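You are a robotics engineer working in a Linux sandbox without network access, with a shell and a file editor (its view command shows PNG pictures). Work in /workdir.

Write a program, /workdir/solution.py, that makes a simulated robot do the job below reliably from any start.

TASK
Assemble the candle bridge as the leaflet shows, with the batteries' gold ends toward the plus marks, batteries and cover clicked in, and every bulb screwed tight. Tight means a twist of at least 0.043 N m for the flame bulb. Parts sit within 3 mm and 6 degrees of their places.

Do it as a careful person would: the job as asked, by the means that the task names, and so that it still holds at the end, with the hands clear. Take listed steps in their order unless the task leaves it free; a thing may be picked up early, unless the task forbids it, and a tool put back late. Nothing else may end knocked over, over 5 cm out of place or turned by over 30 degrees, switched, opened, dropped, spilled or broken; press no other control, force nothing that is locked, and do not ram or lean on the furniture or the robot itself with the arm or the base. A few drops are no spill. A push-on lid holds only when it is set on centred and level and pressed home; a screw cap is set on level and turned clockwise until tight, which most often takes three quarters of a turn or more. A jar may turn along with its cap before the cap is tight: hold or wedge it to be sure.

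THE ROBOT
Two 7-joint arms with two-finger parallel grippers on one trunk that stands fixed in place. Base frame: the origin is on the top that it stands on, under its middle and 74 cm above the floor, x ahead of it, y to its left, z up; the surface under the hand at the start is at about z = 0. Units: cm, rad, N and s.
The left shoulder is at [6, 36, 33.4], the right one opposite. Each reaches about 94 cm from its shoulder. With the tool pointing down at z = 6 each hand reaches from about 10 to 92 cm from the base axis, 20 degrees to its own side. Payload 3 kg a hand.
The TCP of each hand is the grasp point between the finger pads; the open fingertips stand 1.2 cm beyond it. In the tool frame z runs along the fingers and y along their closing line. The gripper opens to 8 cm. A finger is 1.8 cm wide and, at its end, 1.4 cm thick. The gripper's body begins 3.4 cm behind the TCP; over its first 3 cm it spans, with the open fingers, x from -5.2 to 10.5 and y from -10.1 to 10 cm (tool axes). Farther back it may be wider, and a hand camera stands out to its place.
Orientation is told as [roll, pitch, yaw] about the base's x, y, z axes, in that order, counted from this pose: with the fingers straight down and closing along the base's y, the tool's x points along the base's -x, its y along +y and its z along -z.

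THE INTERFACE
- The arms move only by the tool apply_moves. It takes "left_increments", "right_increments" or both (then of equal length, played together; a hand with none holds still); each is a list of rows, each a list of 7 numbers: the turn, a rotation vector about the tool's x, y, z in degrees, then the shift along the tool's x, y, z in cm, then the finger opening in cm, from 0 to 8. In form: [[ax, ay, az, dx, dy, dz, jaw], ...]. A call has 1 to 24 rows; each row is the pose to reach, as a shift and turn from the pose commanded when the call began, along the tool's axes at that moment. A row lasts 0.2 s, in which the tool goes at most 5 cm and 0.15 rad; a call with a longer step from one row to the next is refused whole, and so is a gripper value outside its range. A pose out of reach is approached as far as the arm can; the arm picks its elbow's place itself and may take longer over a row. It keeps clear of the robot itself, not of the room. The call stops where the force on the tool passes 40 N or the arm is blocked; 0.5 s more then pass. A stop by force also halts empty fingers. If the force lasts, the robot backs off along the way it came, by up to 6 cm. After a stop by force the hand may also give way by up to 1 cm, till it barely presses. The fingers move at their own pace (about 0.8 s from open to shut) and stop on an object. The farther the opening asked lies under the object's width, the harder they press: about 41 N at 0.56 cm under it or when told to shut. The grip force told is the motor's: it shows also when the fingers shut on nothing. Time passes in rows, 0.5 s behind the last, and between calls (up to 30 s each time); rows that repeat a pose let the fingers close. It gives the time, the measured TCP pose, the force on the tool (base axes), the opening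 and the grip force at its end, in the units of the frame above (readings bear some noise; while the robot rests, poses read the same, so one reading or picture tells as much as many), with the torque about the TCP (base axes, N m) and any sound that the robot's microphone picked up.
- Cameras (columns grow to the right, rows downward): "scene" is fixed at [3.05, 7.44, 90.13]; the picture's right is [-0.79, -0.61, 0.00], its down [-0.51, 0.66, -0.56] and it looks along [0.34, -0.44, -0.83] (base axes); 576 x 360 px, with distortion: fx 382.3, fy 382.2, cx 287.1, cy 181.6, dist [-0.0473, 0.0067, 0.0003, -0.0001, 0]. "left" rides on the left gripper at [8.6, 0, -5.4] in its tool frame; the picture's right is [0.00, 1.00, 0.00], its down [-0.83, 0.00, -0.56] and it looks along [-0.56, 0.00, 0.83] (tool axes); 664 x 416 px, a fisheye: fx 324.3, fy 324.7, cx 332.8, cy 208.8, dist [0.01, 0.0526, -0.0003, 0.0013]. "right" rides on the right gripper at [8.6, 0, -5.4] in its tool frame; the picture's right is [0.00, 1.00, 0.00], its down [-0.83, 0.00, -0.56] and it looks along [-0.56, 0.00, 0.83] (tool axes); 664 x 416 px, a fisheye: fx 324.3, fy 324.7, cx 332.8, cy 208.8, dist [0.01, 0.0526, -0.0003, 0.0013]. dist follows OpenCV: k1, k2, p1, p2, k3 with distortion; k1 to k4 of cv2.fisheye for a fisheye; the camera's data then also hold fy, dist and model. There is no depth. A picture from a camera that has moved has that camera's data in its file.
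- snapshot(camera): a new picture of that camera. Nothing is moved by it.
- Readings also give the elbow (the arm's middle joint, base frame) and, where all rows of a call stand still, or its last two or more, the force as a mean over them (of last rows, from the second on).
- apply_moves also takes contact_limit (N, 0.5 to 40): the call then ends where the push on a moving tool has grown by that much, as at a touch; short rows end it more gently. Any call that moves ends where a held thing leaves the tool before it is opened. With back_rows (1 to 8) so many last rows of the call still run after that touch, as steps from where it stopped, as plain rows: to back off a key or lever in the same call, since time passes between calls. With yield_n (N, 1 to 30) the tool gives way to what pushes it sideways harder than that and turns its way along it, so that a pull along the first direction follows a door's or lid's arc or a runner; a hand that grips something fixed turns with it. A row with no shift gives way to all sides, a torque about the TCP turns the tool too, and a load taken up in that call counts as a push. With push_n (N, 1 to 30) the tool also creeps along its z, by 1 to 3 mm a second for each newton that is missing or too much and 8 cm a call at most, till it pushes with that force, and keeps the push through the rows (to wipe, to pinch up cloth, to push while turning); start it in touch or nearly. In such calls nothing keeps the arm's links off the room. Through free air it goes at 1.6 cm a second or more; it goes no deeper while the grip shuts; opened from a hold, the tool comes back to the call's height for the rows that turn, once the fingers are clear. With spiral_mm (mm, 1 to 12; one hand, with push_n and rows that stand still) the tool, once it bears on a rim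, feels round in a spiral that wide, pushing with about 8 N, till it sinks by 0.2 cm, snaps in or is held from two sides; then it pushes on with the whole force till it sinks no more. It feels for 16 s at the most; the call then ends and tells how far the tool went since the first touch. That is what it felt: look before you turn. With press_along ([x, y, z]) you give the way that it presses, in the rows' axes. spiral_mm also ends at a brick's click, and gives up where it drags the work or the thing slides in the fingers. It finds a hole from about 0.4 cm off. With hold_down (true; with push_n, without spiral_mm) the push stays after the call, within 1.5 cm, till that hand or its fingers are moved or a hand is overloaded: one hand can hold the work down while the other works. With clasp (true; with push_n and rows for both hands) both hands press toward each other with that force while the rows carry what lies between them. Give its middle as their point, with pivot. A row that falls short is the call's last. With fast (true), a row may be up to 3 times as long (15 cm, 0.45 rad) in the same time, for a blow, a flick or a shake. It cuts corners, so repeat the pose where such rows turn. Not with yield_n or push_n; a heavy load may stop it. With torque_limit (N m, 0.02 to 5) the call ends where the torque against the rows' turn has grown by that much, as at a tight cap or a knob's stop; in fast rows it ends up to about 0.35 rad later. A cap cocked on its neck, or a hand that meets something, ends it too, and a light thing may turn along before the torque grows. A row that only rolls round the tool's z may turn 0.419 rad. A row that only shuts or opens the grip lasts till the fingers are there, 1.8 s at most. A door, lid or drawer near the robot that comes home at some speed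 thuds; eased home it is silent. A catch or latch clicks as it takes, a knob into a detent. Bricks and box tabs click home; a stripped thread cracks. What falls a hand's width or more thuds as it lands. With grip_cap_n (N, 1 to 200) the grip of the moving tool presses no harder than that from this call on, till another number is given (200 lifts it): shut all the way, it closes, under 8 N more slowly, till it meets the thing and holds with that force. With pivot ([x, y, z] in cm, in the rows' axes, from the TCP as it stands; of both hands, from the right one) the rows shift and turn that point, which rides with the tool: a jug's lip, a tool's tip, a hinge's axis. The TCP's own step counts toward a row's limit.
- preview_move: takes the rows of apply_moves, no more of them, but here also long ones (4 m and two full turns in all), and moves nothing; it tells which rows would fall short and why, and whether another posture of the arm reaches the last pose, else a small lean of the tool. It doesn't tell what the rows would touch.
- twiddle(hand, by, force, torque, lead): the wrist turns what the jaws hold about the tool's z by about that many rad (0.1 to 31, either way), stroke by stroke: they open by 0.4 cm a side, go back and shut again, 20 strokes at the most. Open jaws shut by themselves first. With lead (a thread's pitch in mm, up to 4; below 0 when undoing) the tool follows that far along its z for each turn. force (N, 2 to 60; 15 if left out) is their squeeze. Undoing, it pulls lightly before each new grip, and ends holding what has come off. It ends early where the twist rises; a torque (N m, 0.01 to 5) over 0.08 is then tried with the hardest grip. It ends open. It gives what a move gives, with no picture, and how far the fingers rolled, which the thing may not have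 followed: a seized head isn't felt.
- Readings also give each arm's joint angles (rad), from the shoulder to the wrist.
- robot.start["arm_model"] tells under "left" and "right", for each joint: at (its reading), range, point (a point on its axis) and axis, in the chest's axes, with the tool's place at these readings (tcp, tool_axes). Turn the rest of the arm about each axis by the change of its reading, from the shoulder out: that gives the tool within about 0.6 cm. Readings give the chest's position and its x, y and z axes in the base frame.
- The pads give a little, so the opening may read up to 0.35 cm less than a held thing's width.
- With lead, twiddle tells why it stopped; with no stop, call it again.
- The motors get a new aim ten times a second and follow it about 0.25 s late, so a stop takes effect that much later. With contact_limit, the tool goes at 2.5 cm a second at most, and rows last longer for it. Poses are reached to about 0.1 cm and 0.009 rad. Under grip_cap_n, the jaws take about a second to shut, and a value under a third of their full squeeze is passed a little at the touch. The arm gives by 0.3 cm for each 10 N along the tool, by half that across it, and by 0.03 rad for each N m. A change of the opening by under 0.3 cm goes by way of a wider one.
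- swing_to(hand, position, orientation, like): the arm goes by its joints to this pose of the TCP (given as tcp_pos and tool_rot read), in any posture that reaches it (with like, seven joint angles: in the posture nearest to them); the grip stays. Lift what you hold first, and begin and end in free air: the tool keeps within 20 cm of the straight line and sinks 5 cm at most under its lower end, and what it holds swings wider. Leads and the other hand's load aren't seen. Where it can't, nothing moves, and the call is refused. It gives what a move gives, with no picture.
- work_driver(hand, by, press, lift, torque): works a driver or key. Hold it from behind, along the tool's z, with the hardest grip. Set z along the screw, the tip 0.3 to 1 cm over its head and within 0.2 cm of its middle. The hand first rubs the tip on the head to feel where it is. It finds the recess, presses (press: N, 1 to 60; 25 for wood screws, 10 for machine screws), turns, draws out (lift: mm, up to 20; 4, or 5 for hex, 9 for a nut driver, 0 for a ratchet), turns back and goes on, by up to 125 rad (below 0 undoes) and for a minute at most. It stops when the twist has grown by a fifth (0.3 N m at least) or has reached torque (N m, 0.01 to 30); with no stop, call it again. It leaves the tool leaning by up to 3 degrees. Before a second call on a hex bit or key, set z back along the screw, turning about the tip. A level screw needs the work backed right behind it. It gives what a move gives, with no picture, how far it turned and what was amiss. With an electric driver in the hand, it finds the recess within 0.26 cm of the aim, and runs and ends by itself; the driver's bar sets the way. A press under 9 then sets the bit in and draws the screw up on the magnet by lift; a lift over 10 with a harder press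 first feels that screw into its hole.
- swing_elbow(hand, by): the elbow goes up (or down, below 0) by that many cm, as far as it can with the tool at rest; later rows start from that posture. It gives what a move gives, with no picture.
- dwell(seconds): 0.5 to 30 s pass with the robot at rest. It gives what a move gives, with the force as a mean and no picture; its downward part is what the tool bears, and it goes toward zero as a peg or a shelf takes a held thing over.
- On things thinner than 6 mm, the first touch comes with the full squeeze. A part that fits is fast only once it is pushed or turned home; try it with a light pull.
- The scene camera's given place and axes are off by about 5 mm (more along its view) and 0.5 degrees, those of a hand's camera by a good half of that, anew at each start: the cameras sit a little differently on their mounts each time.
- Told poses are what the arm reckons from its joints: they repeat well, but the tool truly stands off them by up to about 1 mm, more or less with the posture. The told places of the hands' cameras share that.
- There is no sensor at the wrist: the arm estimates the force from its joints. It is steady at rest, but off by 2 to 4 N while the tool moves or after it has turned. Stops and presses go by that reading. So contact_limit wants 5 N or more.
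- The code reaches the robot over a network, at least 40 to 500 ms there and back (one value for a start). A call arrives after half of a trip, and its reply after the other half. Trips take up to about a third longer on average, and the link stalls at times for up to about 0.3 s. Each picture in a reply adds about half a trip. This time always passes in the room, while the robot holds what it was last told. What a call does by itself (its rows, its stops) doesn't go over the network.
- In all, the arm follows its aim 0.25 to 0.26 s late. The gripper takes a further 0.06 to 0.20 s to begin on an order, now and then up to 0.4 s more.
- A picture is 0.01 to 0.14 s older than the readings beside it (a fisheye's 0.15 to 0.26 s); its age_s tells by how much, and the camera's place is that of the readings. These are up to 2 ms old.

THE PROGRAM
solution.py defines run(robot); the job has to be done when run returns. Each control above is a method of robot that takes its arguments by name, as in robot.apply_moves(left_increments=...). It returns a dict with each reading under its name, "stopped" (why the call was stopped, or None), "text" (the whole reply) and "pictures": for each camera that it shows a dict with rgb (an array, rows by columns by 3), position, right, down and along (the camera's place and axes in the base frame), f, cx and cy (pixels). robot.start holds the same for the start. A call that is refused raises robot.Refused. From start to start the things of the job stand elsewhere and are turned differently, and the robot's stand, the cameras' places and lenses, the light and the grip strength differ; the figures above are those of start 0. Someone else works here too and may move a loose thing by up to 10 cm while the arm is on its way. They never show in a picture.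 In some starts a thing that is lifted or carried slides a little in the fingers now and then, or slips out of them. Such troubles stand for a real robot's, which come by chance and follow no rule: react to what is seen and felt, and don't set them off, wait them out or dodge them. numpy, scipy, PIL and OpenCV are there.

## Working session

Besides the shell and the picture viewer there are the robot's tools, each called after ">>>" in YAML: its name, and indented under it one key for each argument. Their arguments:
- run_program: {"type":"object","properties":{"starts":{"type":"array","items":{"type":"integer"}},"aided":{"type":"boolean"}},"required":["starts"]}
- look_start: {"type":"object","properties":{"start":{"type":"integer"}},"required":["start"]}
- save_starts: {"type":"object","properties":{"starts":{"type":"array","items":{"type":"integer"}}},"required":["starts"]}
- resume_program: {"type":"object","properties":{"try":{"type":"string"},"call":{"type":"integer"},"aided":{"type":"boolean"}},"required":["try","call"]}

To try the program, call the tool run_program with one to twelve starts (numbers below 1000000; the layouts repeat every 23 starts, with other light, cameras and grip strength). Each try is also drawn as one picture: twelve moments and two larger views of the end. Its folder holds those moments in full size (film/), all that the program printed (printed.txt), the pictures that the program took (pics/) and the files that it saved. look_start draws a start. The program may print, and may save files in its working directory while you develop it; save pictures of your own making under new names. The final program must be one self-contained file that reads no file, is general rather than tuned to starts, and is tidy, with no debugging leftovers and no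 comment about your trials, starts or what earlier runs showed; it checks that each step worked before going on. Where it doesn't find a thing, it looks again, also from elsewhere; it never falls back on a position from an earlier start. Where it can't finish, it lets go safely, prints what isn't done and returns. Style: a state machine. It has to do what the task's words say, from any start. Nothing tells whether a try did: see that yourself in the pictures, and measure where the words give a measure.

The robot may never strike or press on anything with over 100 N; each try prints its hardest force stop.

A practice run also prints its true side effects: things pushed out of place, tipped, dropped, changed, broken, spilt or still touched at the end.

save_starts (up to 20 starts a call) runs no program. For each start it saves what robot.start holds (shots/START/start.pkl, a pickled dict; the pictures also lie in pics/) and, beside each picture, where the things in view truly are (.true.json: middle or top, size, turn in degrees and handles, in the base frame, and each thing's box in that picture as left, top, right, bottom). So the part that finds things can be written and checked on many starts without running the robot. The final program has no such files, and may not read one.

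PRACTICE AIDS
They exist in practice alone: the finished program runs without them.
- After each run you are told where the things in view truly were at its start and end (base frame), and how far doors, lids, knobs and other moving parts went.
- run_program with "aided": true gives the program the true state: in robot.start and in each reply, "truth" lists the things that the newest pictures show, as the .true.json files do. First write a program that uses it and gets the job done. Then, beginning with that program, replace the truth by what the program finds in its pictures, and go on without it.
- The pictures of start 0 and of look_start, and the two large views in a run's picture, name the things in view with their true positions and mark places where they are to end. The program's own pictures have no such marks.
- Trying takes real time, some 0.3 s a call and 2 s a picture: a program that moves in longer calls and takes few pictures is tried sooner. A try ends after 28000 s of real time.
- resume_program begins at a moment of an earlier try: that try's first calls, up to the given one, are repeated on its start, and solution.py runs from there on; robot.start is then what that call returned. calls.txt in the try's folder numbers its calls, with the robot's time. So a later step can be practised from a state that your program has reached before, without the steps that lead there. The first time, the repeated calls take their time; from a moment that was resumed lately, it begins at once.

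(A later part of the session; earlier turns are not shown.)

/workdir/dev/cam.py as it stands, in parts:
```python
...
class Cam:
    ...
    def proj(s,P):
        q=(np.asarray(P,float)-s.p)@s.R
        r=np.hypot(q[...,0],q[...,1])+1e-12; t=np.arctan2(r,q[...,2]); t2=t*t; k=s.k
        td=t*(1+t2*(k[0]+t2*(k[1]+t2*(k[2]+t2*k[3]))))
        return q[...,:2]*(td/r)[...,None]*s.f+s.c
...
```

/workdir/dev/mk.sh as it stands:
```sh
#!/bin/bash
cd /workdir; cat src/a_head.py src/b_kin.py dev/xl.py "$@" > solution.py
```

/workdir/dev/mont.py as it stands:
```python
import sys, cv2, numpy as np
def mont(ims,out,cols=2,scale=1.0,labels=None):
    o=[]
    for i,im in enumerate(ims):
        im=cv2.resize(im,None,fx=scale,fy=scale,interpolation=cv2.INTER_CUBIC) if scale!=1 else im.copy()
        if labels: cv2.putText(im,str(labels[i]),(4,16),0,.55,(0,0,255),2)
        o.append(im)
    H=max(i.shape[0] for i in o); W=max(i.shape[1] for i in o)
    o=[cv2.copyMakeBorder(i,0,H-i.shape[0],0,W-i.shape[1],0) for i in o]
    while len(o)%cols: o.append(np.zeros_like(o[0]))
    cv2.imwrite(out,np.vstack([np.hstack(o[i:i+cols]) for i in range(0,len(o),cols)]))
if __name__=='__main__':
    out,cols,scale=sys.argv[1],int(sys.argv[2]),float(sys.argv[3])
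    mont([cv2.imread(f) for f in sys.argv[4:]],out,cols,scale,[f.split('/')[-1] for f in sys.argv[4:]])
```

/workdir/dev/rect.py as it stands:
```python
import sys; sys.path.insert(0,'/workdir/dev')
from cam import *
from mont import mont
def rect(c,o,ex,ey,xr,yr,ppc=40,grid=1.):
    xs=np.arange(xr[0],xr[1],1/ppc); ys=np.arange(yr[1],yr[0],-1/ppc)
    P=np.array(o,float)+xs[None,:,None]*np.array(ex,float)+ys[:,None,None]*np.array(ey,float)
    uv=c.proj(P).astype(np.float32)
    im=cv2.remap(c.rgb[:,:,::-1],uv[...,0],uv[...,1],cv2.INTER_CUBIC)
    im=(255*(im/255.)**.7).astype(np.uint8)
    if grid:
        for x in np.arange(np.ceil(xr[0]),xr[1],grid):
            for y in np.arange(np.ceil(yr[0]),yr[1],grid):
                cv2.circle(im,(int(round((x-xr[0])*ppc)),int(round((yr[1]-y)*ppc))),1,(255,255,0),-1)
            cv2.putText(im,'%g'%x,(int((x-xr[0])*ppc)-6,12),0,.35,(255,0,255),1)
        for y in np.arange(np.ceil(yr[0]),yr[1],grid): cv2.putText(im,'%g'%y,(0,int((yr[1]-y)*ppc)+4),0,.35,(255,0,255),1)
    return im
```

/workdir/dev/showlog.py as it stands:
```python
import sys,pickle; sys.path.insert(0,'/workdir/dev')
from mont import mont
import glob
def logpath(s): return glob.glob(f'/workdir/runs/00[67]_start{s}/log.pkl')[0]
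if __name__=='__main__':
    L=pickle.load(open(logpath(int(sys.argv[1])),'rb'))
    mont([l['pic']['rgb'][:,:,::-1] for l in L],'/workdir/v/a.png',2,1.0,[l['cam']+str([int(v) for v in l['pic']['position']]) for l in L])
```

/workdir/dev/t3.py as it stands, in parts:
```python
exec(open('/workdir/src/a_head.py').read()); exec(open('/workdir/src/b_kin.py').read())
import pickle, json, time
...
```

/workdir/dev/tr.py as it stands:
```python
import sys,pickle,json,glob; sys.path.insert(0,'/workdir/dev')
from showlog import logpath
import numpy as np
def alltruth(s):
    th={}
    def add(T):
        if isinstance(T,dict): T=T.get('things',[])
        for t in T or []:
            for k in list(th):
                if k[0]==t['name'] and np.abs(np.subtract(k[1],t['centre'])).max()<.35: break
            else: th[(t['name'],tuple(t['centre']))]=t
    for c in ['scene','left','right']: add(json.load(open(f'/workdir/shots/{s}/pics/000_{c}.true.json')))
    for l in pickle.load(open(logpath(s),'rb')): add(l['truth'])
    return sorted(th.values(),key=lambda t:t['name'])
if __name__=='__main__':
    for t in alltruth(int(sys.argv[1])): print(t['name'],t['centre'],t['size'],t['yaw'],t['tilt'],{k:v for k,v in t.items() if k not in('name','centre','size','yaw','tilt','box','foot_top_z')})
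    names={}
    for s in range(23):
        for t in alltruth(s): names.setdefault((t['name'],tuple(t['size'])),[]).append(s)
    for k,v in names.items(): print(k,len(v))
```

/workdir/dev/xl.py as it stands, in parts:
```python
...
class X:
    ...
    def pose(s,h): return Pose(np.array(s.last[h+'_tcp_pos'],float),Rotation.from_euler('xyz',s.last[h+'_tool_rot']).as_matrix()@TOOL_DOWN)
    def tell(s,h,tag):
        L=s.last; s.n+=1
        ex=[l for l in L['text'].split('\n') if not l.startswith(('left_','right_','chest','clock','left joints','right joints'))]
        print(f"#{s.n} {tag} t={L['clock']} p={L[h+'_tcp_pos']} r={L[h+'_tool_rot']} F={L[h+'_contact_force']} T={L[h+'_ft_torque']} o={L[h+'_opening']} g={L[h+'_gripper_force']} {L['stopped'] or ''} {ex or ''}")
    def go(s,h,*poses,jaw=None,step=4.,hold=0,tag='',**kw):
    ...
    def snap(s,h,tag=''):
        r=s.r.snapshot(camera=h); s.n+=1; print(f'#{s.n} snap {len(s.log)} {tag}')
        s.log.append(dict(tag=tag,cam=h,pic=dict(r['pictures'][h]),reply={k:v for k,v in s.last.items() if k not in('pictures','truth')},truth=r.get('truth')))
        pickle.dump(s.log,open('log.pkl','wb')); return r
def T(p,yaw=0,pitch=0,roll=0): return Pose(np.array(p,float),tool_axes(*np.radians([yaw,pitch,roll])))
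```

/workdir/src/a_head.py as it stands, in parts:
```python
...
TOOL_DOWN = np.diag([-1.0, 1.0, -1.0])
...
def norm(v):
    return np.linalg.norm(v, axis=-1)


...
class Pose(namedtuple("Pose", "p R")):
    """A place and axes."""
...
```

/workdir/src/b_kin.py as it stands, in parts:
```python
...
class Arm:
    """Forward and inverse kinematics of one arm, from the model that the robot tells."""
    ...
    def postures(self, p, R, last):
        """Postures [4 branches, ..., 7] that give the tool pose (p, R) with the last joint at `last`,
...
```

View /workdir/v/a.png

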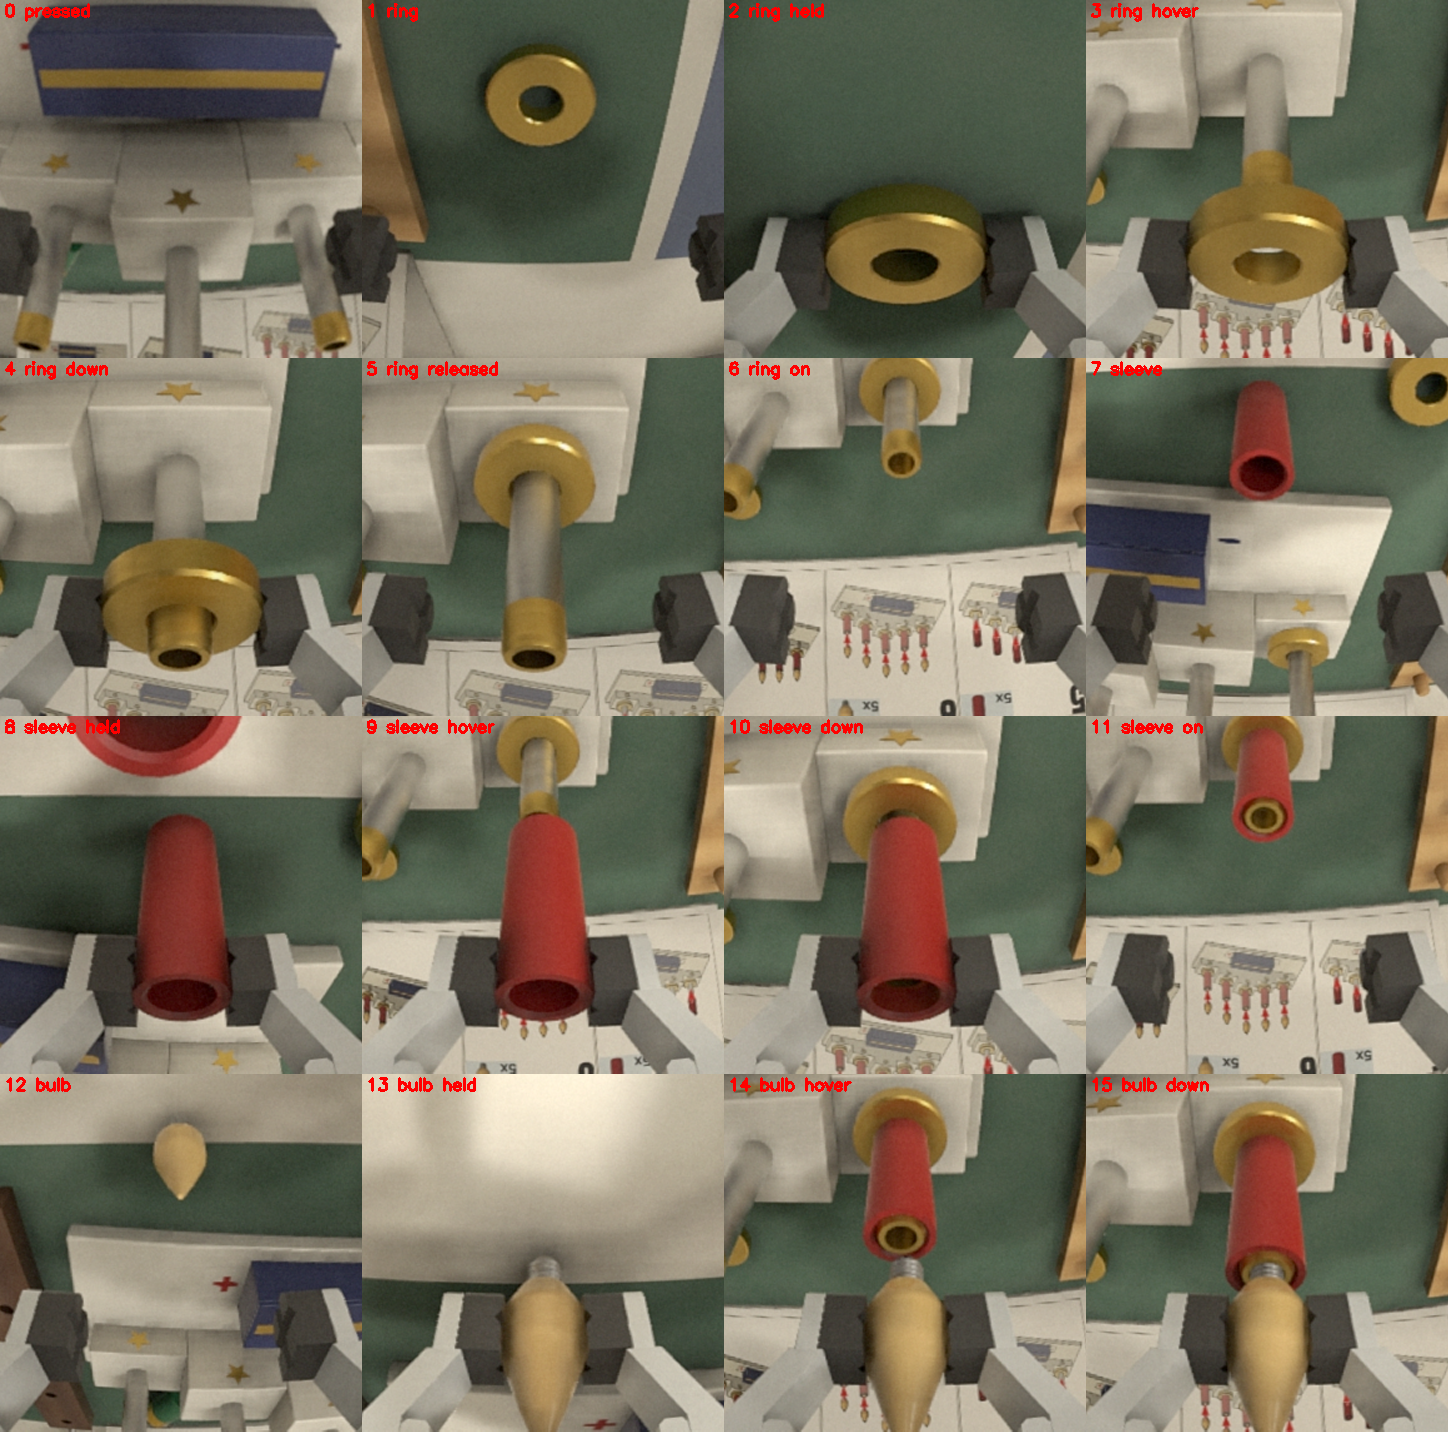

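```bash
cd /workdir && grep -n -o "heard[^']*" runs/01[012]_start20/printed.txt; sed -n 2p runs/012_start20/printed.txt; tail -1 runs/012_start20/calls.txt
python3 - <<'E'
import re
s=open('/workdir/dev/xl.py').read()
s=s.replace("('left_','right_','chest','clock','left joints','right joints')","('left_','right_','chest','clock','left joints','right joints','stops so','stopped in')")
s=s.replace("{L['stopped'] or ''}","{(L['stopped'] or '')[:75]}")
s=s.replace("print(f'#{s.n} snap {len(s.log)} {tag}')","print(f'#{s.n} snap {len(s.log)} {tag}',[l for l in r['text'].split('\\n') if 'heard' in l] or '')")
open('/workdir/dev/xl.py','w').write(s)
E
cat > dev/e9.py <<'E'
def run(robot):
    x=X(robot); h='left'; x.jaw[h]=0
    x.last=robot.dwell(seconds=.5); x.tell(h,'dwell')
    for i in range(3):
        x.last=robot.twiddle(hand=h,by=12,force=15,torque=.06,lead=1.5); x.tell(h,'twiddle'); print([k for k in x.last if not k.startswith(('left','right'))])
        r=x.snap(h,'tw'); print([(t['centre'],t['yaw'],t['tilt']) for t in r['truth'] if t['centre'][2]>11])
E
dev/mk.sh dev/e9.py
```

```text
runs/012_start20/printed.txt:2:heard: snap
#2 touch err=[0.05 0.05 0.56] t=81.2 p=[30.06, 0.26, 5.56] r=[-0.002, 0.0, -0.091] F=[0.5, -0.5, 0.4] T=[-0.03, 0.0, 0.05] o=0.0 g=12.6 stopped in row 10 (right hand): the force on the tool changed by as much as was asked; the commanded pose now lies on the row's line, as far along as the tool got ['heard: snap', 'stops so far: 1, the hardest at 40 N', "stopped in row 10 (right hand): the force on the tool changed by as much as was asked; the commanded pose now lies on the row's line, as far along as the tool got"]
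110 141.8 s snapshot
```

>>> resume_program:
  try: "012_start20"
  call: 110
  aided: true

```text
start 20: the program ran to its end; ended at 275 s after 7 calls; force stops 0; side effects: none; picture: runs/013_start20/film.png
truly, at the start (base frame, cm): candle bridge middle [33.3, -0.1, 7.4], turned -95.0 degrees; drip ring middle [22.1, 38.8, 0.6], turned -163.0 degrees; candle sleeve middle [20.0, 40.8, 2.9], turned 65.0 degrees; drip ring middle [21.3, 17.0, 0.6], turned 3.0 degrees; candle sleeve middle [25.8, 40.0, 2.9], turned 0.0 degrees; drip ring middle [46.8, -1.6, 0.6], turned 148.0 degrees; candle sleeve middle [17.3, 2.6, 2.9], turned -104.0 degrees; drip ring middle [32.2, 35.7, 0.6], turned -150.0 degrees; candle sleeve middle [15.8, 8.8, 2.9], turned 81.0 degrees; drip ring middle [43.8, 32.3, 0.6], turned -14.0 degrees; candle sleeve middle [22.6, 9.2, 2.9], turned 5.0 degrees; flame bulb middle [9.8, -13.0, 2.6], turned 119.0 degrees; flame bulb middle [57.1, -21.6, 2.6], turned -135.0 degrees; flame bulb middle [23.3, -30.0, 2.6], turned -172.0 degrees; flame bulb middle [12.5, -19.9, 2.6], turned -150.0 degrees; flame bulb middle [19.9, -9.7, 2.6], turned -39.0 degrees
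truly, at the end (base frame, cm): candle bridge middle [33.4, -0.1, 7.4], turned -95.0 degrees; drip ring middle [22.1, 38.8, 0.6], turned -163.0 degrees; candle sleeve middle [20.0, 40.8, 2.9], turned 65.0 degrees; drip ring middle [21.3, 17.0, 0.6], turned 3.0 degrees; candle sleeve middle [25.8, 40.0, 2.9], turned 0.0 degrees; drip ring middle [46.8, -1.6, 0.6], turned 148.0 degrees; candle sleeve middle [17.3, 2.6, 2.9], turned -104.0 degrees; drip ring middle [32.2, 35.7, 0.6], turned -150.0 degrees; candle sleeve middle [15.8, 8.8, 2.9], turned 81.0 degrees; drip ring middle [37.9, 11.5, 4.0], turned -27.0 degrees; candle sleeve middle [37.9, 11.5, 7.4], turned -1.0 degrees; flame bulb middle [9.8, -13.0, 2.6], turned 119.0 degrees; flame bulb middle [57.1, -21.6, 2.6], turned -135.0 degrees; flame bulb middle [23.3, -30.0, 2.6], turned -172.0 degrees; flame bulb middle [12.5, -19.9, 2.6], turned -150.0 degrees; flame bulb middle [37.9, 11.6, 12.0], turned -41.0 degrees
#1 dwell t=143.0 p=[37.97, 11.49, 12.74] r=[-0.002, 0.005, -0.091] F=[-0.1, 0.3, 1.8] T=[0.04, 0.13, 0.09] o=1.89 g=14.9  
#2 twiddle t=203.9 p=[37.88, 11.52, 12.53] r=[-0.002, 0.001, -0.782] F=[1.8, -0.4, 0.5] T=[0.07, 0.26, -0.19] o=3.09 g=0.1  ['fingers rolled: 6.999', 'strokes: 10']
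['stopped', 'text', 'clock', 'chest position', 'chest axes', 'stops so far', 'fingers rolled', 'strokes', 'truth', 'pictures']
#3 snap 0 tw 
[([37.9, 11.6, 12.4], -90.0, 0)]
#4 twiddle t=262.2 p=[37.86, 11.49, 12.23] r=[-0.007, 0.0, -1.995] F=[0.7, 0.7, 1.6] T=[0.0, -0.13, -0.39] o=3.09 g=0.0 the twist at the wrist rose to the torque asked for ['fingers rolled: 11.205', 'strokes: 8', 'stopped: the twist at the wrist rose to the torque asked for']
['stopped', 'text', 'clock', 'chest position', 'chest axes', 'stops so far', 'fingers rolled', 'strokes', 'truth', 'pictures']
#5 snap 1 tw 
[([37.9, 11.6, 12.0], -39.0, 0)]
#6 twiddle t=275.0 p=[37.87, 11.49, 12.21] r=[-0.007, 0.0, -2.046] F=[-0.6, -0.2, 2.0] T=[0.1, -0.18, -0.42] o=3.09 g=0.0 the twist at the wrist rose to the torque asked for ['fingers rolled: 0.035', 'strokes: 2', 'stopped: the twist at the wrist rose to the torque asked for']
['stopped', 'text', 'clock', 'chest position', 'chest axes', 'stops so far', 'fingers rolled', 'strokes', 'truth', 'pictures']
#7 snap 2 tw 
[([37.9, 11.6, 12.0], -41.0, 0)]
```

```bash
cd /workdir
cat > dev/e10.py <<'E'
def run(robot):
    x=X(robot); h='right'; d=robot.start
    ch=Pose(np.array(d['chest position']),np.array(d['chest axes']).T); a=Arm(d['arm_model'][h],ch); out=[]
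    x.swing('left',T([32,68,42],34))
    def at(r,head,z,yaw,pitch=0): return T([6+r*np.cos(np.radians(head)),-36+r*np.sin(np.radians(head)),z],yaw,pitch)
    def mv(P,step=4):
        q0=x.last[h+'_joint angles']; P0=x.pose(h); x.go(h,P,step=step); print('    q',x.last[h+'_joint angles'])
        out.append(dict(q0=q0,q1=x.last[h+'_joint angles'],P0=tuple(P0),P1=tuple(x.pose(h)),aim=tuple(P),step=step))
    def swing(P,last,branch):
        Q,M=a.postures(P.p,P.R,np.array([last])); ok=[i for i in range(4) if M[i,0]>0]
        print('options',[(i,np.round(Q[i,0],2).tolist(),round(M[i,0],2)) for i in ok])
        if not ok: return
        i=min(ok,key=lambda i:abs(Q[i,0,4])*branch)
        try: x.last=robot.swing_to(hand=h,position=P.p.tolist(),orientation=Rotation.from_matrix(P.R@TOOL_DOWN).as_euler('xyz').tolist(),like=Q[i,0].tolist())
        except robot.Refused as e: print('refused',e); return
        x.tell(h,'swing'); print('    q',x.last[h+'_joint angles'])
    for last in (0,.6,1.2,1.8):
        swing(at(36,-60,22,-60),last,1)
        mv(at(36,-60,21.9,-60)); mv(at(36,-60,12,-60)); mv(at(36,-60,22,-60),1); mv(at(36,-60,22,0)); mv(at(36,-60,22,-60)); mv(at(30,-60,16,-60)); mv(at(26,-60,12,-60));mv(at(22,-60,12,-60)); mv(at(19,-60,12,-60)); mv(at(36,-60,22,-60))
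    swing(at(45,-60,25,-60),0,1)
    mv(at(60,0,25,40)); mv(at(45,50,25,-60)); mv(at(45,30,25,120)); mv(at(45,0,25,0,45)); mv(at(45,0,25,0,-45)); mv(at(45,0,25,90,-45)); mv(at(45,0,25,90,45)); mv(at(45,0,25,0)); mv(at(45,0,25,100)); mv(at(45,0,25,175)); mv(at(45,0,25,230))
    pickle.dump(out,open('moves.pkl','wb'))
E
dev/mk.sh dev/e10.py
```

```text
(no output)
```

>>> run_program:
  starts: [20]

```text
start 20: the program ran to its end; ended at 115 s after 56 calls; force stops 0; side effects: none; picture: runs/014_start20/film.png
truly, at the start (base frame, cm): candle bridge middle [33.3, -0.1, 7.4], turned -95.0 degrees; drip ring middle [22.1, 38.8, 0.6], turned -163.0 degrees; candle sleeve middle [20.0, 40.8, 2.9], turned 65.0 degrees; drip ring middle [21.3, 17.0, 0.6], turned 3.0 degrees; candle sleeve middle [25.8, 40.0, 2.9], turned 0.0 degrees; drip ring middle [46.8, -1.6, 0.6], turned 148.0 degrees; candle sleeve middle [17.3, 2.6, 2.9], turned -104.0 degrees; drip ring middle [32.2, 35.7, 0.6], turned -150.0 degrees; candle sleeve middle [15.8, 8.8, 2.9], turned 81.0 degrees; drip ring middle [43.8, 32.3, 0.6], turned -14.0 degrees; candle sleeve middle [22.6, 9.2, 2.9], turned 5.0 degrees; flame bulb middle [9.8, -13.0, 2.6], turned 119.0 degrees; flame bulb middle [57.1, -21.6, 2.6], turned -135.0 degrees; flame bulb middle [23.3, -30.0, 2.6], turned -172.0 degrees; flame bulb middle [12.5, -19.9, 2.6], turned -150.0 degrees; flame bulb middle [19.9, -9.7, 2.6], turned -39.0 degrees
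truly, at the end (base frame, cm): candle bridge middle [33.3, -0.1, 7.4], turned -95.0 degrees; drip ring middle [22.1, 38.8, 0.6], turned -163.0 degrees; drip ring middle [21.3, 17.0, 0.6], turned 3.0 degrees; candle sleeve middle [25.8, 40.0, 2.9], turned 0.0 degrees; drip ring middle [46.8, -1.6, 0.6], turned 148.0 degrees; candle sleeve middle [17.3, 2.6, 2.9], turned -104.0 degrees; drip ring middle [32.2, 35.7, 0.6], turned -150.0 degrees; candle sleeve middle [15.8, 8.8, 2.9], turned 81.0 degrees; drip ring middle [43.8, 32.3, 0.6], turned -14.0 degrees; candle sleeve middle [22.6, 9.2, 2.9], turned 5.0 degrees; flame bulb middle [9.8, -13.0, 2.6], turned 119.0 degrees; flame bulb middle [57.1, -21.6, 2.6], turned -135.0 degrees; flame bulb middle [23.3, -30.0, 2.6], turned -172.0 degrees; flame bulb middle [12.5, -19.9, 2.6], turned -150.0 degrees; flame bulb middle [19.9, -9.7, 2.6], turned -39.0 degrees; battery middle [46.5, -10.5, 1.3], turned -32.0 degrees
 0.0, -1.045] F=[-1.2, 0.5, 1.6] T=[0.04, -0.17, 0.11] o=8.01 g=0.1  
    q [-1.077, -0.176, 0.028, 2.501, 0.009, 0.817, -0.01]
#45  err=[ 0.12  0.04 -0.07] t=79.9 p=[66.12, -35.96, 24.93] r=[0.0, 0.008, 0.697] F=[-1.6, 0.4, -2.0] T=[-0.11, -0.24, -0.21] o=8.01 g=0.1  
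    q [-0.424, 0.274, 0.452, 1.962, -0.154, 0.944, -0.592]
#46  err=[-0.03 -0.03  0.03] t=83.5 p=[34.9, -1.56, 25.03] r=[0.007, -0.002, -1.047] F=[-2.5, 0.6, 1.8] T=[0.04, -0.24, -0.04] o=8.01 g=0.1  
    q [-0.138, -0.333, 1.007, 2.494, 0.368, 0.859, 1.646]
#47  err=[ 0.02 -0.03 -0.08] t=88.8 p=[44.59, -13.05, 24.92] r=[0.004, -0.005, 1.97] F=[-1.1, 0.1, -3.0] T=[0.1, -0.07, -0.33] o=8.01 g=0.0  
#48  err=[-0.02 -0.01  0.01] t=89.6 p=[44.95, -13.51, 25.01] r=[-0.002, 0.005, 2.096] F=[-0.9, 0.4, -3.1] T=[-0.03, -0.07, -0.29] o=8.01 g=0.0  
    q [0.187, -0.188, 0.339, 2.503, 0.079, 0.817, -1.63]
#49  err=[-0.12 -0.04 -0.04] t=93.6 p=[50.88, -36.04, 24.96] r=[0.011, 0.787, 0.0] F=[-1.9, -0.6, 0.6] T=[-0.07, -0.16, -0.2] o=8.01 g=0.1  
    q [-0.154, 0.304, 0.164, 1.885, -0.024, 1.745, 0.031]
#50  err=[-0.02  0.07 -0.02] t=96.8 p=[50.98, -35.93, 24.98] r=[-0.007, -0.785, 0.005] F=[-1.2, 2.2, -0.7] T=[-0.18, -0.08, -0.24] o=8.01 g=0.1  
    q [0.192, -0.188, -0.148, 2.946, 0.141, -0.407, -0.12]
#51  err=[ 0.05  0.01 -0.02] t=100.3 p=[51.05, -35.99, 24.98] r=[0.0, -0.789, 1.576] F=[0.0, 1.9, -3.2] T=[0.01, 0.14, -0.42] o=8.01 g=0.1  
    q [1.332, -1.368, -1.513, 2.416, -0.661, 1.075, -1.208]
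#52  err=[ 0.04 -0.03 -0.03] t=103.5 p=[51.04, -36.03, 24.97] r=[-0.002, 0.792, 1.562] F=[-1.8, -1.5, -2.2] T=[-0.12, -0.29, -0.17] o=8.01 g=0.1  
    q [1.763, -0.281, -1.443, 2.367, -1.023, 1.4, -0.684]
#53  err=[-0.07  0.04  0.05] t=106.9 p=[50.93, -35.96, 25.05] r=[0.005, 0.0, 0.004] F=[-0.6, -0.1, 0.2] T=[-0.02, -0.08, -0.04] o=8.01 g=0.1  
    q [1.264, -0.541, -1.237, 2.466, -0.625, 0.969, 0.461]
#54  err=[ 0.06 -0.1  -0.02] t=110.3 p=[51.06, -36.1, 24.98] r=[-0.003, 0.002, 1.751] F=[-1.1, 0.0, -2.7] T=[0.0, -0.15, -0.28] o=8.01 g=0.0  
    q [1.44, -0.902, -1.335, 2.424, -0.953, 1.215, -1.061]
#55  err=[-0.04  0.06 -0.03] t=113.1 p=[50.96, -35.94, 24.97] r=[0.002, -0.004, 3.054] F=[-0.8, -0.7, -3.7] T=[0.08, -0.03, -0.34] o=8.01 g=0.1  
    q [1.515, -1.131, -1.333, 2.402, -1.101, 1.403, -2.267]
#56  err=[ 0.01 -0.02  0.07] t=115.3 p=[51.01, -36.02, 25.07] r=[-0.002, 0.003, -2.269] F=[-1.1, 0.4, -4.0] T=[-0.06, -0.09, -0.53] o=8.01 g=0.1  
    q [1.548, -1.269, -1.319, 2.391, -1.182, 1.511, -3.187]
```

```bash
cd /workdir; sed "s/ F=.*g=[0-9.]*//; s/out of reach, approached as far as the arm can//; s/t=.* r=\[[^]]*\]//" runs/014_start20/printed.txt | tr -d '\n' | sed 's/#/\n#/g; s/options/\noptions/g' | cut -c1-220
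```

```text
#1 swing   
options [(2, [-1.05, -0.4, 0.0, 2.81, 0.0, 0.73, 0.0], np.float64(0.23))]
#2 swing       q [-1.028, -0.398, -0.023, 2.806, -0.009, 0.735, 0.007]
#3  err=[-0.   -0.01 -0.04]       q [-1.028, -0.393, -0.021, 2.806, -0.014, 0.73, 0.01]
#4  err=[ 0.05 -0.06  0.05]       q [-1.014, -0.08, -0.035, 2.854, -0.016, 0.365, 0.012]
#5  err=[-0.03  0.02 -0.01]       q [-1.005, -0.398, -0.049, 2.806, -0.019, 0.733, 0.01]
#6  err=[-0.02  0.03 -0.09]       q [-0.848, -0.405, -0.216, 2.806, -0.131, 0.735, -0.951]
#7  err=[ 0.06 -0.07  0.04]       q [-1.007, -0.396, -0.042, 2.805, -0.03, 0.731, 0.026]
#8  err=[-0.06  0.07  0.04]       q [-1.011, -0.428, -0.049, 3.035, -0.045, 0.532, 0.033]
#9  err=[ 0.07 -0.   -0.04]       q [-2.028, -1.166, 1.489, 3.032, 1.443, 1.185, -0.862]
#10  err=[ 1.97 -3.35  0.05]   ['right hand : row 1 (row 1: joint 4 at its end (1 is at the shoulder); short by 1.9 cm and 0.0 rad)']    q [-2.033, -1.33, 1.532, 3.032, 1.506, 1.344, -0.873]
#11  err=[ 3.45 -5.94  0.03]   ['right hand : row 1 (row 1: joint 4 at its end (1 is at the shoulder); short by 3.4 cm and 0.0 rad)']    q [-2.035, -1.494, 1.58, 3.032, 1.573, 1.501, -0.878]
#12  err=[ 0.03  0.03 -0.02]       q [-2.374, -1.415, 1.283, 2.684, 1.241, 1.557, -0.89]
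options [(2, [-0.03, -0.76, -1.09, 2.75, -0.81, 0.99, 0.6], np.float64(0.29))]
#13 swing       q [-0.028, -0.756, -1.087, 2.747, -0.81, 0.99, 0.593]
#14  err=[ 0.01 -0.    0.05]       q [-0.03, -0.754, -1.086, 2.747, -0.808, 0.988, 0.6]
#15  err=[-0.05 -0.05  0.09]       q [0.271, -0.466, -1.52, 2.784, -0.929, 0.59, 0.646]
#16  err=[ 0.04  0.1  -0.06]       q [-0.037, -0.745, -1.073, 2.752, -0.812, 0.983, 0.606]
#17  err=[-0.   -0.03 -0.05]       q [0.084, -0.925, -1.187, 2.726, -0.96, 1.122, -0.354]
#18  err=[ 0.01  0.05 -0.03]       q [-0.044, -0.742, -1.072, 2.752, -0.801, 0.977, 0.597]
#19  err=[ 0.01 -0.01  0.08]       q [-0.164, -0.737, -1.126, 2.953, -0.96, 0.838, 0.649]
#20  err=[ 0.01 -0.06 -0.04]       q [-2.03, -1.283, 1.529, 3.032, 1.499, 1.286, -0.866]
#21  err=[ 1.99 -3.45 -0.01]   ['right hand : row 1 (row 1: joint 4 at its end (1 is at the shoulder); short by 2.0 cm and 0.0 rad)']    q [-2.032, -1.477, 1.578, 3.032, 1.569, 1.477, -0.871]
#22  err=[ 3.44 -5.99  0.01]   ['right hand : row 1 (row 1: joint 4 at its end (1 is at the shoulder); short by 3.4 cm and 0.0 rad)']    q [-2.028, -1.477, 1.578, 3.035, 1.569, 1.477, -0.869]
#23  err=[-0.02 -0.08  0.01]       q [-2.377, -1.405, 1.281, 2.681, 1.237, 1.55, -0.897]
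options []
#24  err=[ 0.07  0.06 -0.07]       q [-2.372, -1.407, 1.286, 2.686, 1.241, 1.548, -0.88]
#25  err=[-0.01  0.04 -0.02]       q [-2.395, -1.396, 1.593, 2.721, 1.517, 1.403, -0.923]
#26  err=[-0.03  0.01 -0.04]       q [-2.368, -1.405, 1.281, 2.69, 1.241, 1.543, -0.883]
#27  err=[ 0.03 -0.02  0.06]       q [-2.33, -1.269, 1.269, 2.691, 1.171, 1.429, -1.901]
#28  err=[ 0.02 -0.03 -0.03]       q [-2.372, -1.405, 1.281, 2.686, 1.241, 1.545, -0.881]
#29  err=[-0.13  0.01 -0.03]       q [-2.178, -1.442, 1.421, 2.906, 1.396, 1.478, -0.901]
#30  err=[0.02 0.02 0.06]       q [-2.032, -1.421, 1.56, 3.032, 1.545, 1.422, -0.876]
#31  err=[ 1.98 -3.38  0.08]   ['right hand : row 1 (row 1: joint 4 at its end (1 is at the shoulder); short by 3.8 cm and 0.0 rad)']    q [-2.026, -1.496, 1.58, 3.033, 1.573, 1.496, -0.876]
#32  err=[ 3.48 -5.88  0.08]   ['right hand : row 1 (row 1: joint 4 at its end (1 is at the shoulder); short by 3.4 cm and 0.0 rad)']    q [-2.03, -1.508, 1.581, 3.032, 1.569, 1.513, -0.876]
#33  err=[-0.12 -0.05 -0.03]       q [-2.36, -1.36, 1.278, 2.69, 1.218, 1.506, -0.878]
options []
#34  err=[0.06 0.06 0.07]       q [-2.354, -1.361, 1.279, 2.69, 1.22, 1.506, -0.873]
#35  err=[-0.01 -0.01 -0.1 ]       q [-2.398, -1.344, 1.595, 2.721, 1.499, 1.356, -0.918]
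#36  err=[-0.01  0.02  0.08]       q [-2.351, -1.358, 1.276, 2.691, 1.215, 1.497, -0.876]
#37  err=[ 0.09 -0.   -0.04]       q [-2.306, -1.216, 1.264, 2.7, 1.148, 1.377, -1.88]
#38  err=[-0.11 -0.   -0.01]       q [-2.358, -1.36, 1.278, 2.69, 1.215, 1.506, -0.876]
#39  err=[0.02 0.05 0.07]       q [-2.166, -1.395, 1.408, 2.904, 1.37, 1.436, -0.881]
#40  err=[-0.03 -0.01 -0.04]       q [-2.035, -1.374, 1.553, 3.032, 1.531, 1.375, -0.871]
#41  err=[ 1.92 -3.41 -0.04]   ['right hand : row 1 (row 1: joint 4 at its end (1 is at the shoulder); short by 3.9 cm and 0.0 rad)']    q [-2.032, -1.484, 1.583, 3.032, 1.571, 1.484, -0.873]
#42  err=[ 3.37 -5.91 -0.05]   ['right hand : row 1 (row 1: joint 4 at its end (1 is at the shoulder); short by 3.4 cm and 0.0 rad)']    q [-2.026, -1.484, 1.583, 3.035, 1.571, 1.482, -0.869]
#43  err=[ 0.08 -0.06 -0.01]       q [-2.379, -1.408, 1.283, 2.679, 1.239, 1.555, -0.897]
options [(2, [-1.05, -0.18, 0.0, 2.5, 0.0, 0.82, 0.0], np.float64(0.54))]
#44 swing       q [-1.077, -0.176, 0.028, 2.501, 0.009, 0.817, -0.01]
#45  err=[ 0.12  0.04 -0.07]       q [-0.424, 0.274, 0.452, 1.962, -0.154, 0.944, -0.592]
#46  err=[-0.03 -0.03  0.03]       q [-0.138, -0.333, 1.007, 2.494, 0.368, 0.859, 1.646]
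#47  err=[ 0.02 -0.03 -0.08]   
#48  err=[-0.02 -0.01  0.01]       q [0.187, -0.188, 0.339, 2.503, 0.079, 0.817, -1.63]
#49  err=[-0.12 -0.04 -0.04]       q [-0.154, 0.304, 0.164, 1.885, -0.024, 1.745, 0.031]
#50  err=[-0.02  0.07 -0.02]       q [0.192, -0.188, -0.148, 2.946, 0.141, -0.407, -0.12]
#51  err=[ 0.05  0.01 -0.02]       q [1.332, -1.368, -1.513, 2.416, -0.661, 1.075, -1.208]
#52  err=[ 0.04 -0.03 -0.03]       q [1.763, -0.281, -1.443, 2.367, -1.023, 1.4, -0.684]
#53  err=[-0.07  0.04  0.05]       q [1.264, -0.541, -1.237, 2.466, -0.625, 0.969, 0.461]
#54  err=[ 0.06 -0.1  -0.02]       q [1.44, -0.902, -1.335, 2.424, -0.953, 1.215, -1.061]
#55  err=[-0.04  0.06 -0.03]       q [1.515, -1.131, -1.333, 2.402, -1.101, 1.403, -2.267]
#56  err=[ 0.01 -0.02  0.07]       q [1.548, -1.269, -1.319, 2.391, -1.182, 1.511, -3.187]
```

```bash
cd /workdir
cat > dev/col.py <<'E'
import sys; sys.path.insert(0,'/workdir/dev')
from cam import *
from tr import alltruth
from showlog import logpath
import matplotlib; matplotlib.use('Agg'); import matplotlib.pyplot as plt
E
python3 dev/col.py 2>&1 | tail -1; cat > dev/col.py <<'E'
import sys; sys.path.insert(0,'/workdir/dev')
from cam import *
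from tr import alltruth
from showlog import logpath
exec(open('/workdir/src/a_head.py').read())
D={}; 
def gains(rgb):
    c=rgb[:280:4,::4].reshape(-1,3).astype(float)+1; l=np.log(c); ch=l-l.mean(1,keepdims=True)
    m=(np.linalg.norm(ch,axis=1)<.3)&(c.mean(1)>np.percentile(c.mean(1),50))&(c.max(1)<250)
    g=np.median(ch[m],0)
    m=(np.linalg.norm(ch-g,axis=1)<.08)&(c.mean(1)>np.percentile(c.mean(1),40))
    return np.median(ch[m],0),np.median(c[m].mean(1))
for s in range(23):
    L=pickle.load(open(logpath(s),'rb')); T=alltruth(s); out=[]
    for l in L:
        c=Cam(l['pic']); g,lev=gains(c.rgb); out.append('%s%+.2f%+.2f:%d'%(l['cam'][0],g[0]-g[1],g[2]-g[1],lev))
        im=cv2.GaussianBlur(c.rgb.astype(np.float32),(0,0),.8)*np.exp(-g)/lev
        def add(n,P):
            uv=c.proj(P); ok=(uv[:,0]>5)&(uv[:,0]<659)&(uv[:,1]>5)&(uv[:,1]<280); uv=np.round(uv[ok]).astype(int)
            D.setdefault(n,[]).append(im[uv[:,1],uv[:,0]])
        for t in T:
            p=np.array(t['centre'])
            if t['name']=='drip ring': a=np.arange(8)*.785; add('ring',p+np.c_[1.4*np.cos(a),1.4*np.sin(a),.5+0*a])
            if t['name']=='candle sleeve': add('sleeve',p[None]+[[0,0,0],[0,0,-.5]])
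            if t['name']=='flame bulb': add('bulb',p[None]+[[0,0,0],[0,0,.4]])
            if t['name']=='battery': a=np.radians(t['yaw']); d=np.array([np.cos(a),np.sin(a),0]); add('bat',p+np.outer([-1.5,-.7,0],d)); add('batgold',p+np.outer([1.8],d))
        D.setdefault('all',[]).append(im[:280:9,::9].reshape(-1,3))
    if s%3==0: print(s,' '.join(out))
img=np.full((800,1100,3),255,np.uint8)
def xy(c):
    hsv=cv2.cvtColor(c[None].astype(np.float32),cv2.COLOR_RGB2HSV)[0]; return (((hsv[:,0]+40)%360)*3.6).astype(int),(799-hsv[:,1]*799).astype(int),hsv
c=np.concatenate(D['all']); x,y,h=xy(c); ok=(x<1100)&(h[:,2]>.12); img[y[ok],x[ok]]=np.clip(c[ok][:,::-1]*190,0,255)
for n,col in (('ring',(255,0,0)),('sleeve',(255,0,255)),('bulb',(0,0,0)),('bat',(0,0,255)),('batgold',(0,200,0))):
    c=np.concatenate(D[n]); x,y,h=xy(c); h[:,0]=(h[:,0]+40)%360-40; print(n,len(c),np.round(np.percentile(h,[3,15,50,85,97],axis=0).T,2).tolist())
    for a,b in list(zip(x,y))[::max(1,len(x)//900)]: cv2.circle(img,(int(a),int(b)),1,col,-1)
for hh in range(-40,270,10): cv2.putText(img,str(hh),(int((hh+40)*3.6)-8,795),0,.35,(0,0,0),1)
for v in range(1,10): cv2.putText(img,str(v/10),(0,int(799-v*80)),0,.35,(0,0,0),1)
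cv2.imwrite('/workdir/v/a.png',img)
E
python3 dev/col.py
```

```text
ModuleNotFoundError: No module named 'matplotlib'
0 l+0.12-0.17:152 l+0.12-0.17:166 r+0.05-0.13:143 r+0.05-0.12:144 r+0.04-0.11:141 r+0.05-0.12:140 r+0.05-0.12:152 r+0.05-0.11:166
3 l+0.05-0.13:174 l+0.05-0.14:145 l+0.04-0.12:173 l+0.04-0.12:202 r+0.08-0.15:139 r+0.08-0.14:134 r+0.08-0.14:148 r+0.08-0.15:141
6 l+0.01-0.10:152 l+0.01-0.10:169 r+0.05-0.12:173 r+0.04-0.12:169 r+0.01-0.09:158 r+0.03-0.11:187 r+0.01-0.09:196 r+0.04-0.12:175
9 l+0.04-0.14:162 l+0.04-0.14:143 l+0.04-0.13:177 r+0.08-0.16:121 r+0.06-0.14:116 r+0.07-0.15:142 r+0.07-0.15:144 r+0.08-0.16:134
12 l+0.03-0.13:149 l+0.03-0.12:172 r+0.04-0.13:153 r+0.03-0.12:153 r+0.01-0.09:147 r+0.03-0.12:176 r+0.03-0.12:155 r+0.03-0.12:158
15 l+0.05-0.14:168 l+0.05-0.14:163 l+0.05-0.13:177 l+0.05-0.13:171 r+0.06-0.13:151 r+0.04-0.11:141 r+0.04-0.11:145 r+0.06-0.13:144
18 l+0.09-0.15:164 l+0.08-0.14:185 r+0.03-0.12:133 r+0.02-0.11:138 r+0.02-0.10:118 r+0.03-0.11:125 r+0.03-0.11:141 r+0.02-0.11:143
21 l+0.06-0.16:136 l+0.06-0.15:131 l+0.06-0.15:129 l+0.05-0.14:162 r-0.01-0.09:134 r-0.04-0.06:147 r-0.01-0.07:142 r-0.02-0.08:162
ring 3985 [[22.91, 40.74, 42.99, 54.16, 214.35], [0.07, 0.32, 0.56, 0.62, 0.68], [0.46, 0.66, 0.89, 1.37, 1.65]]
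sleeve 978 [[-1.99, 0.49, 3.77, 6.46, 10.78], [0.46, 0.58, 0.72, 0.84, 0.91], [0.09, 0.36, 0.49, 0.7, 0.95]]
bulb 1040 [[35.54, 36.91, 38.32, 39.57, 40.5], [0.39, 0.44, 0.47, 0.5, 0.53], [0.68, 0.77, 0.91, 1.06, 1.19]]
bat 118 [[64.3, 139.89, 145.75, 150.12, 155.18], [0.01, 0.28, 0.4, 0.51, 0.56], [0.34, 0.4, 0.5, 0.67, 0.94]]
batgold 38 [[40.58, 42.22, 44.52, 49.82, 56.78], [0.32, 0.48, 0.7, 0.8, 0.86], [0.48, 0.64, 0.83, 1.22, 1.44]]
```

View /workdir/v/a.png

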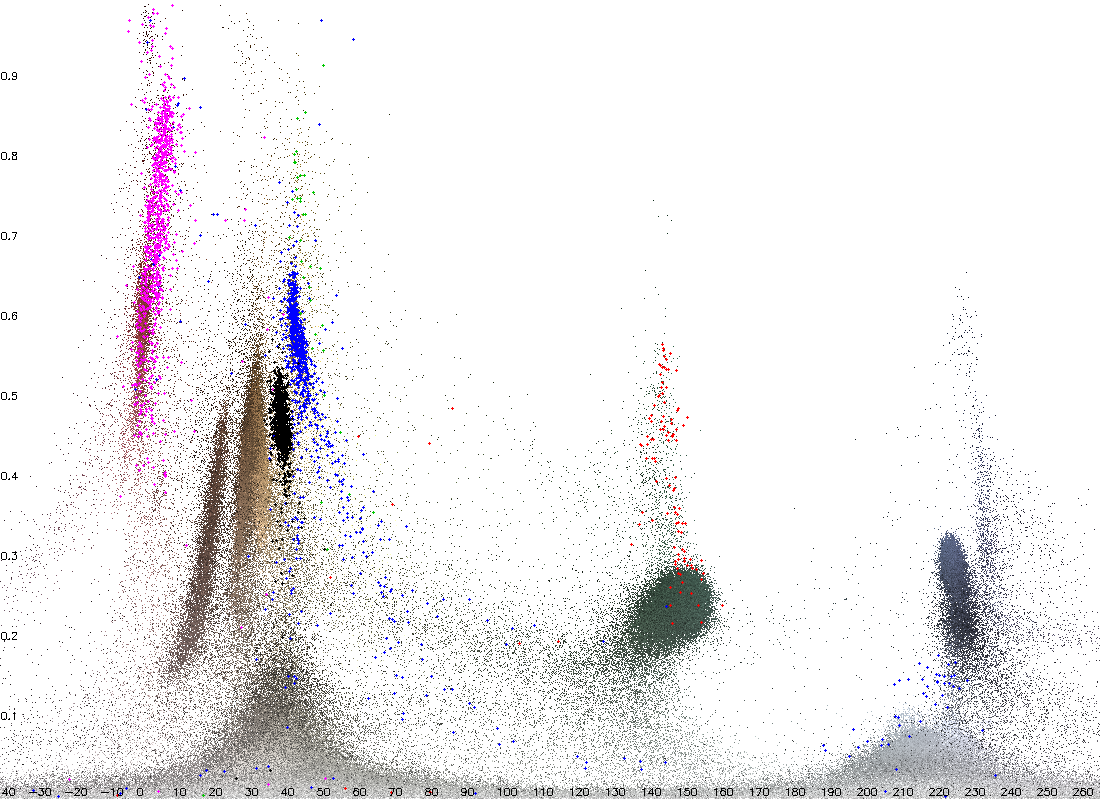

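```bash
cd /workdir && python3 - <<'E'
import sys; sys.path.insert(0,'/workdir/dev')
from rect import *
L=pickle.load(open('runs/009_start20/log.pkl','rb')); M=pickle.load(open('runs/012_start20/log.pkl','rb'))
g=lambda im:(255*(im[:,:,::-1]/255.)**.6).astype(np.uint8)
ims=[g(L[0]['pic']['rgb'][275:416,80:260]),g(L[8]['pic']['rgb'][275:416,243:423]),g(M[11]['pic']['rgb'][275:416,130:310]),g(L[5]['pic']['rgb'][165:306,240:420])]
mont(ims,'v/a.png',2,4)
E
```

```text
(no output)
```

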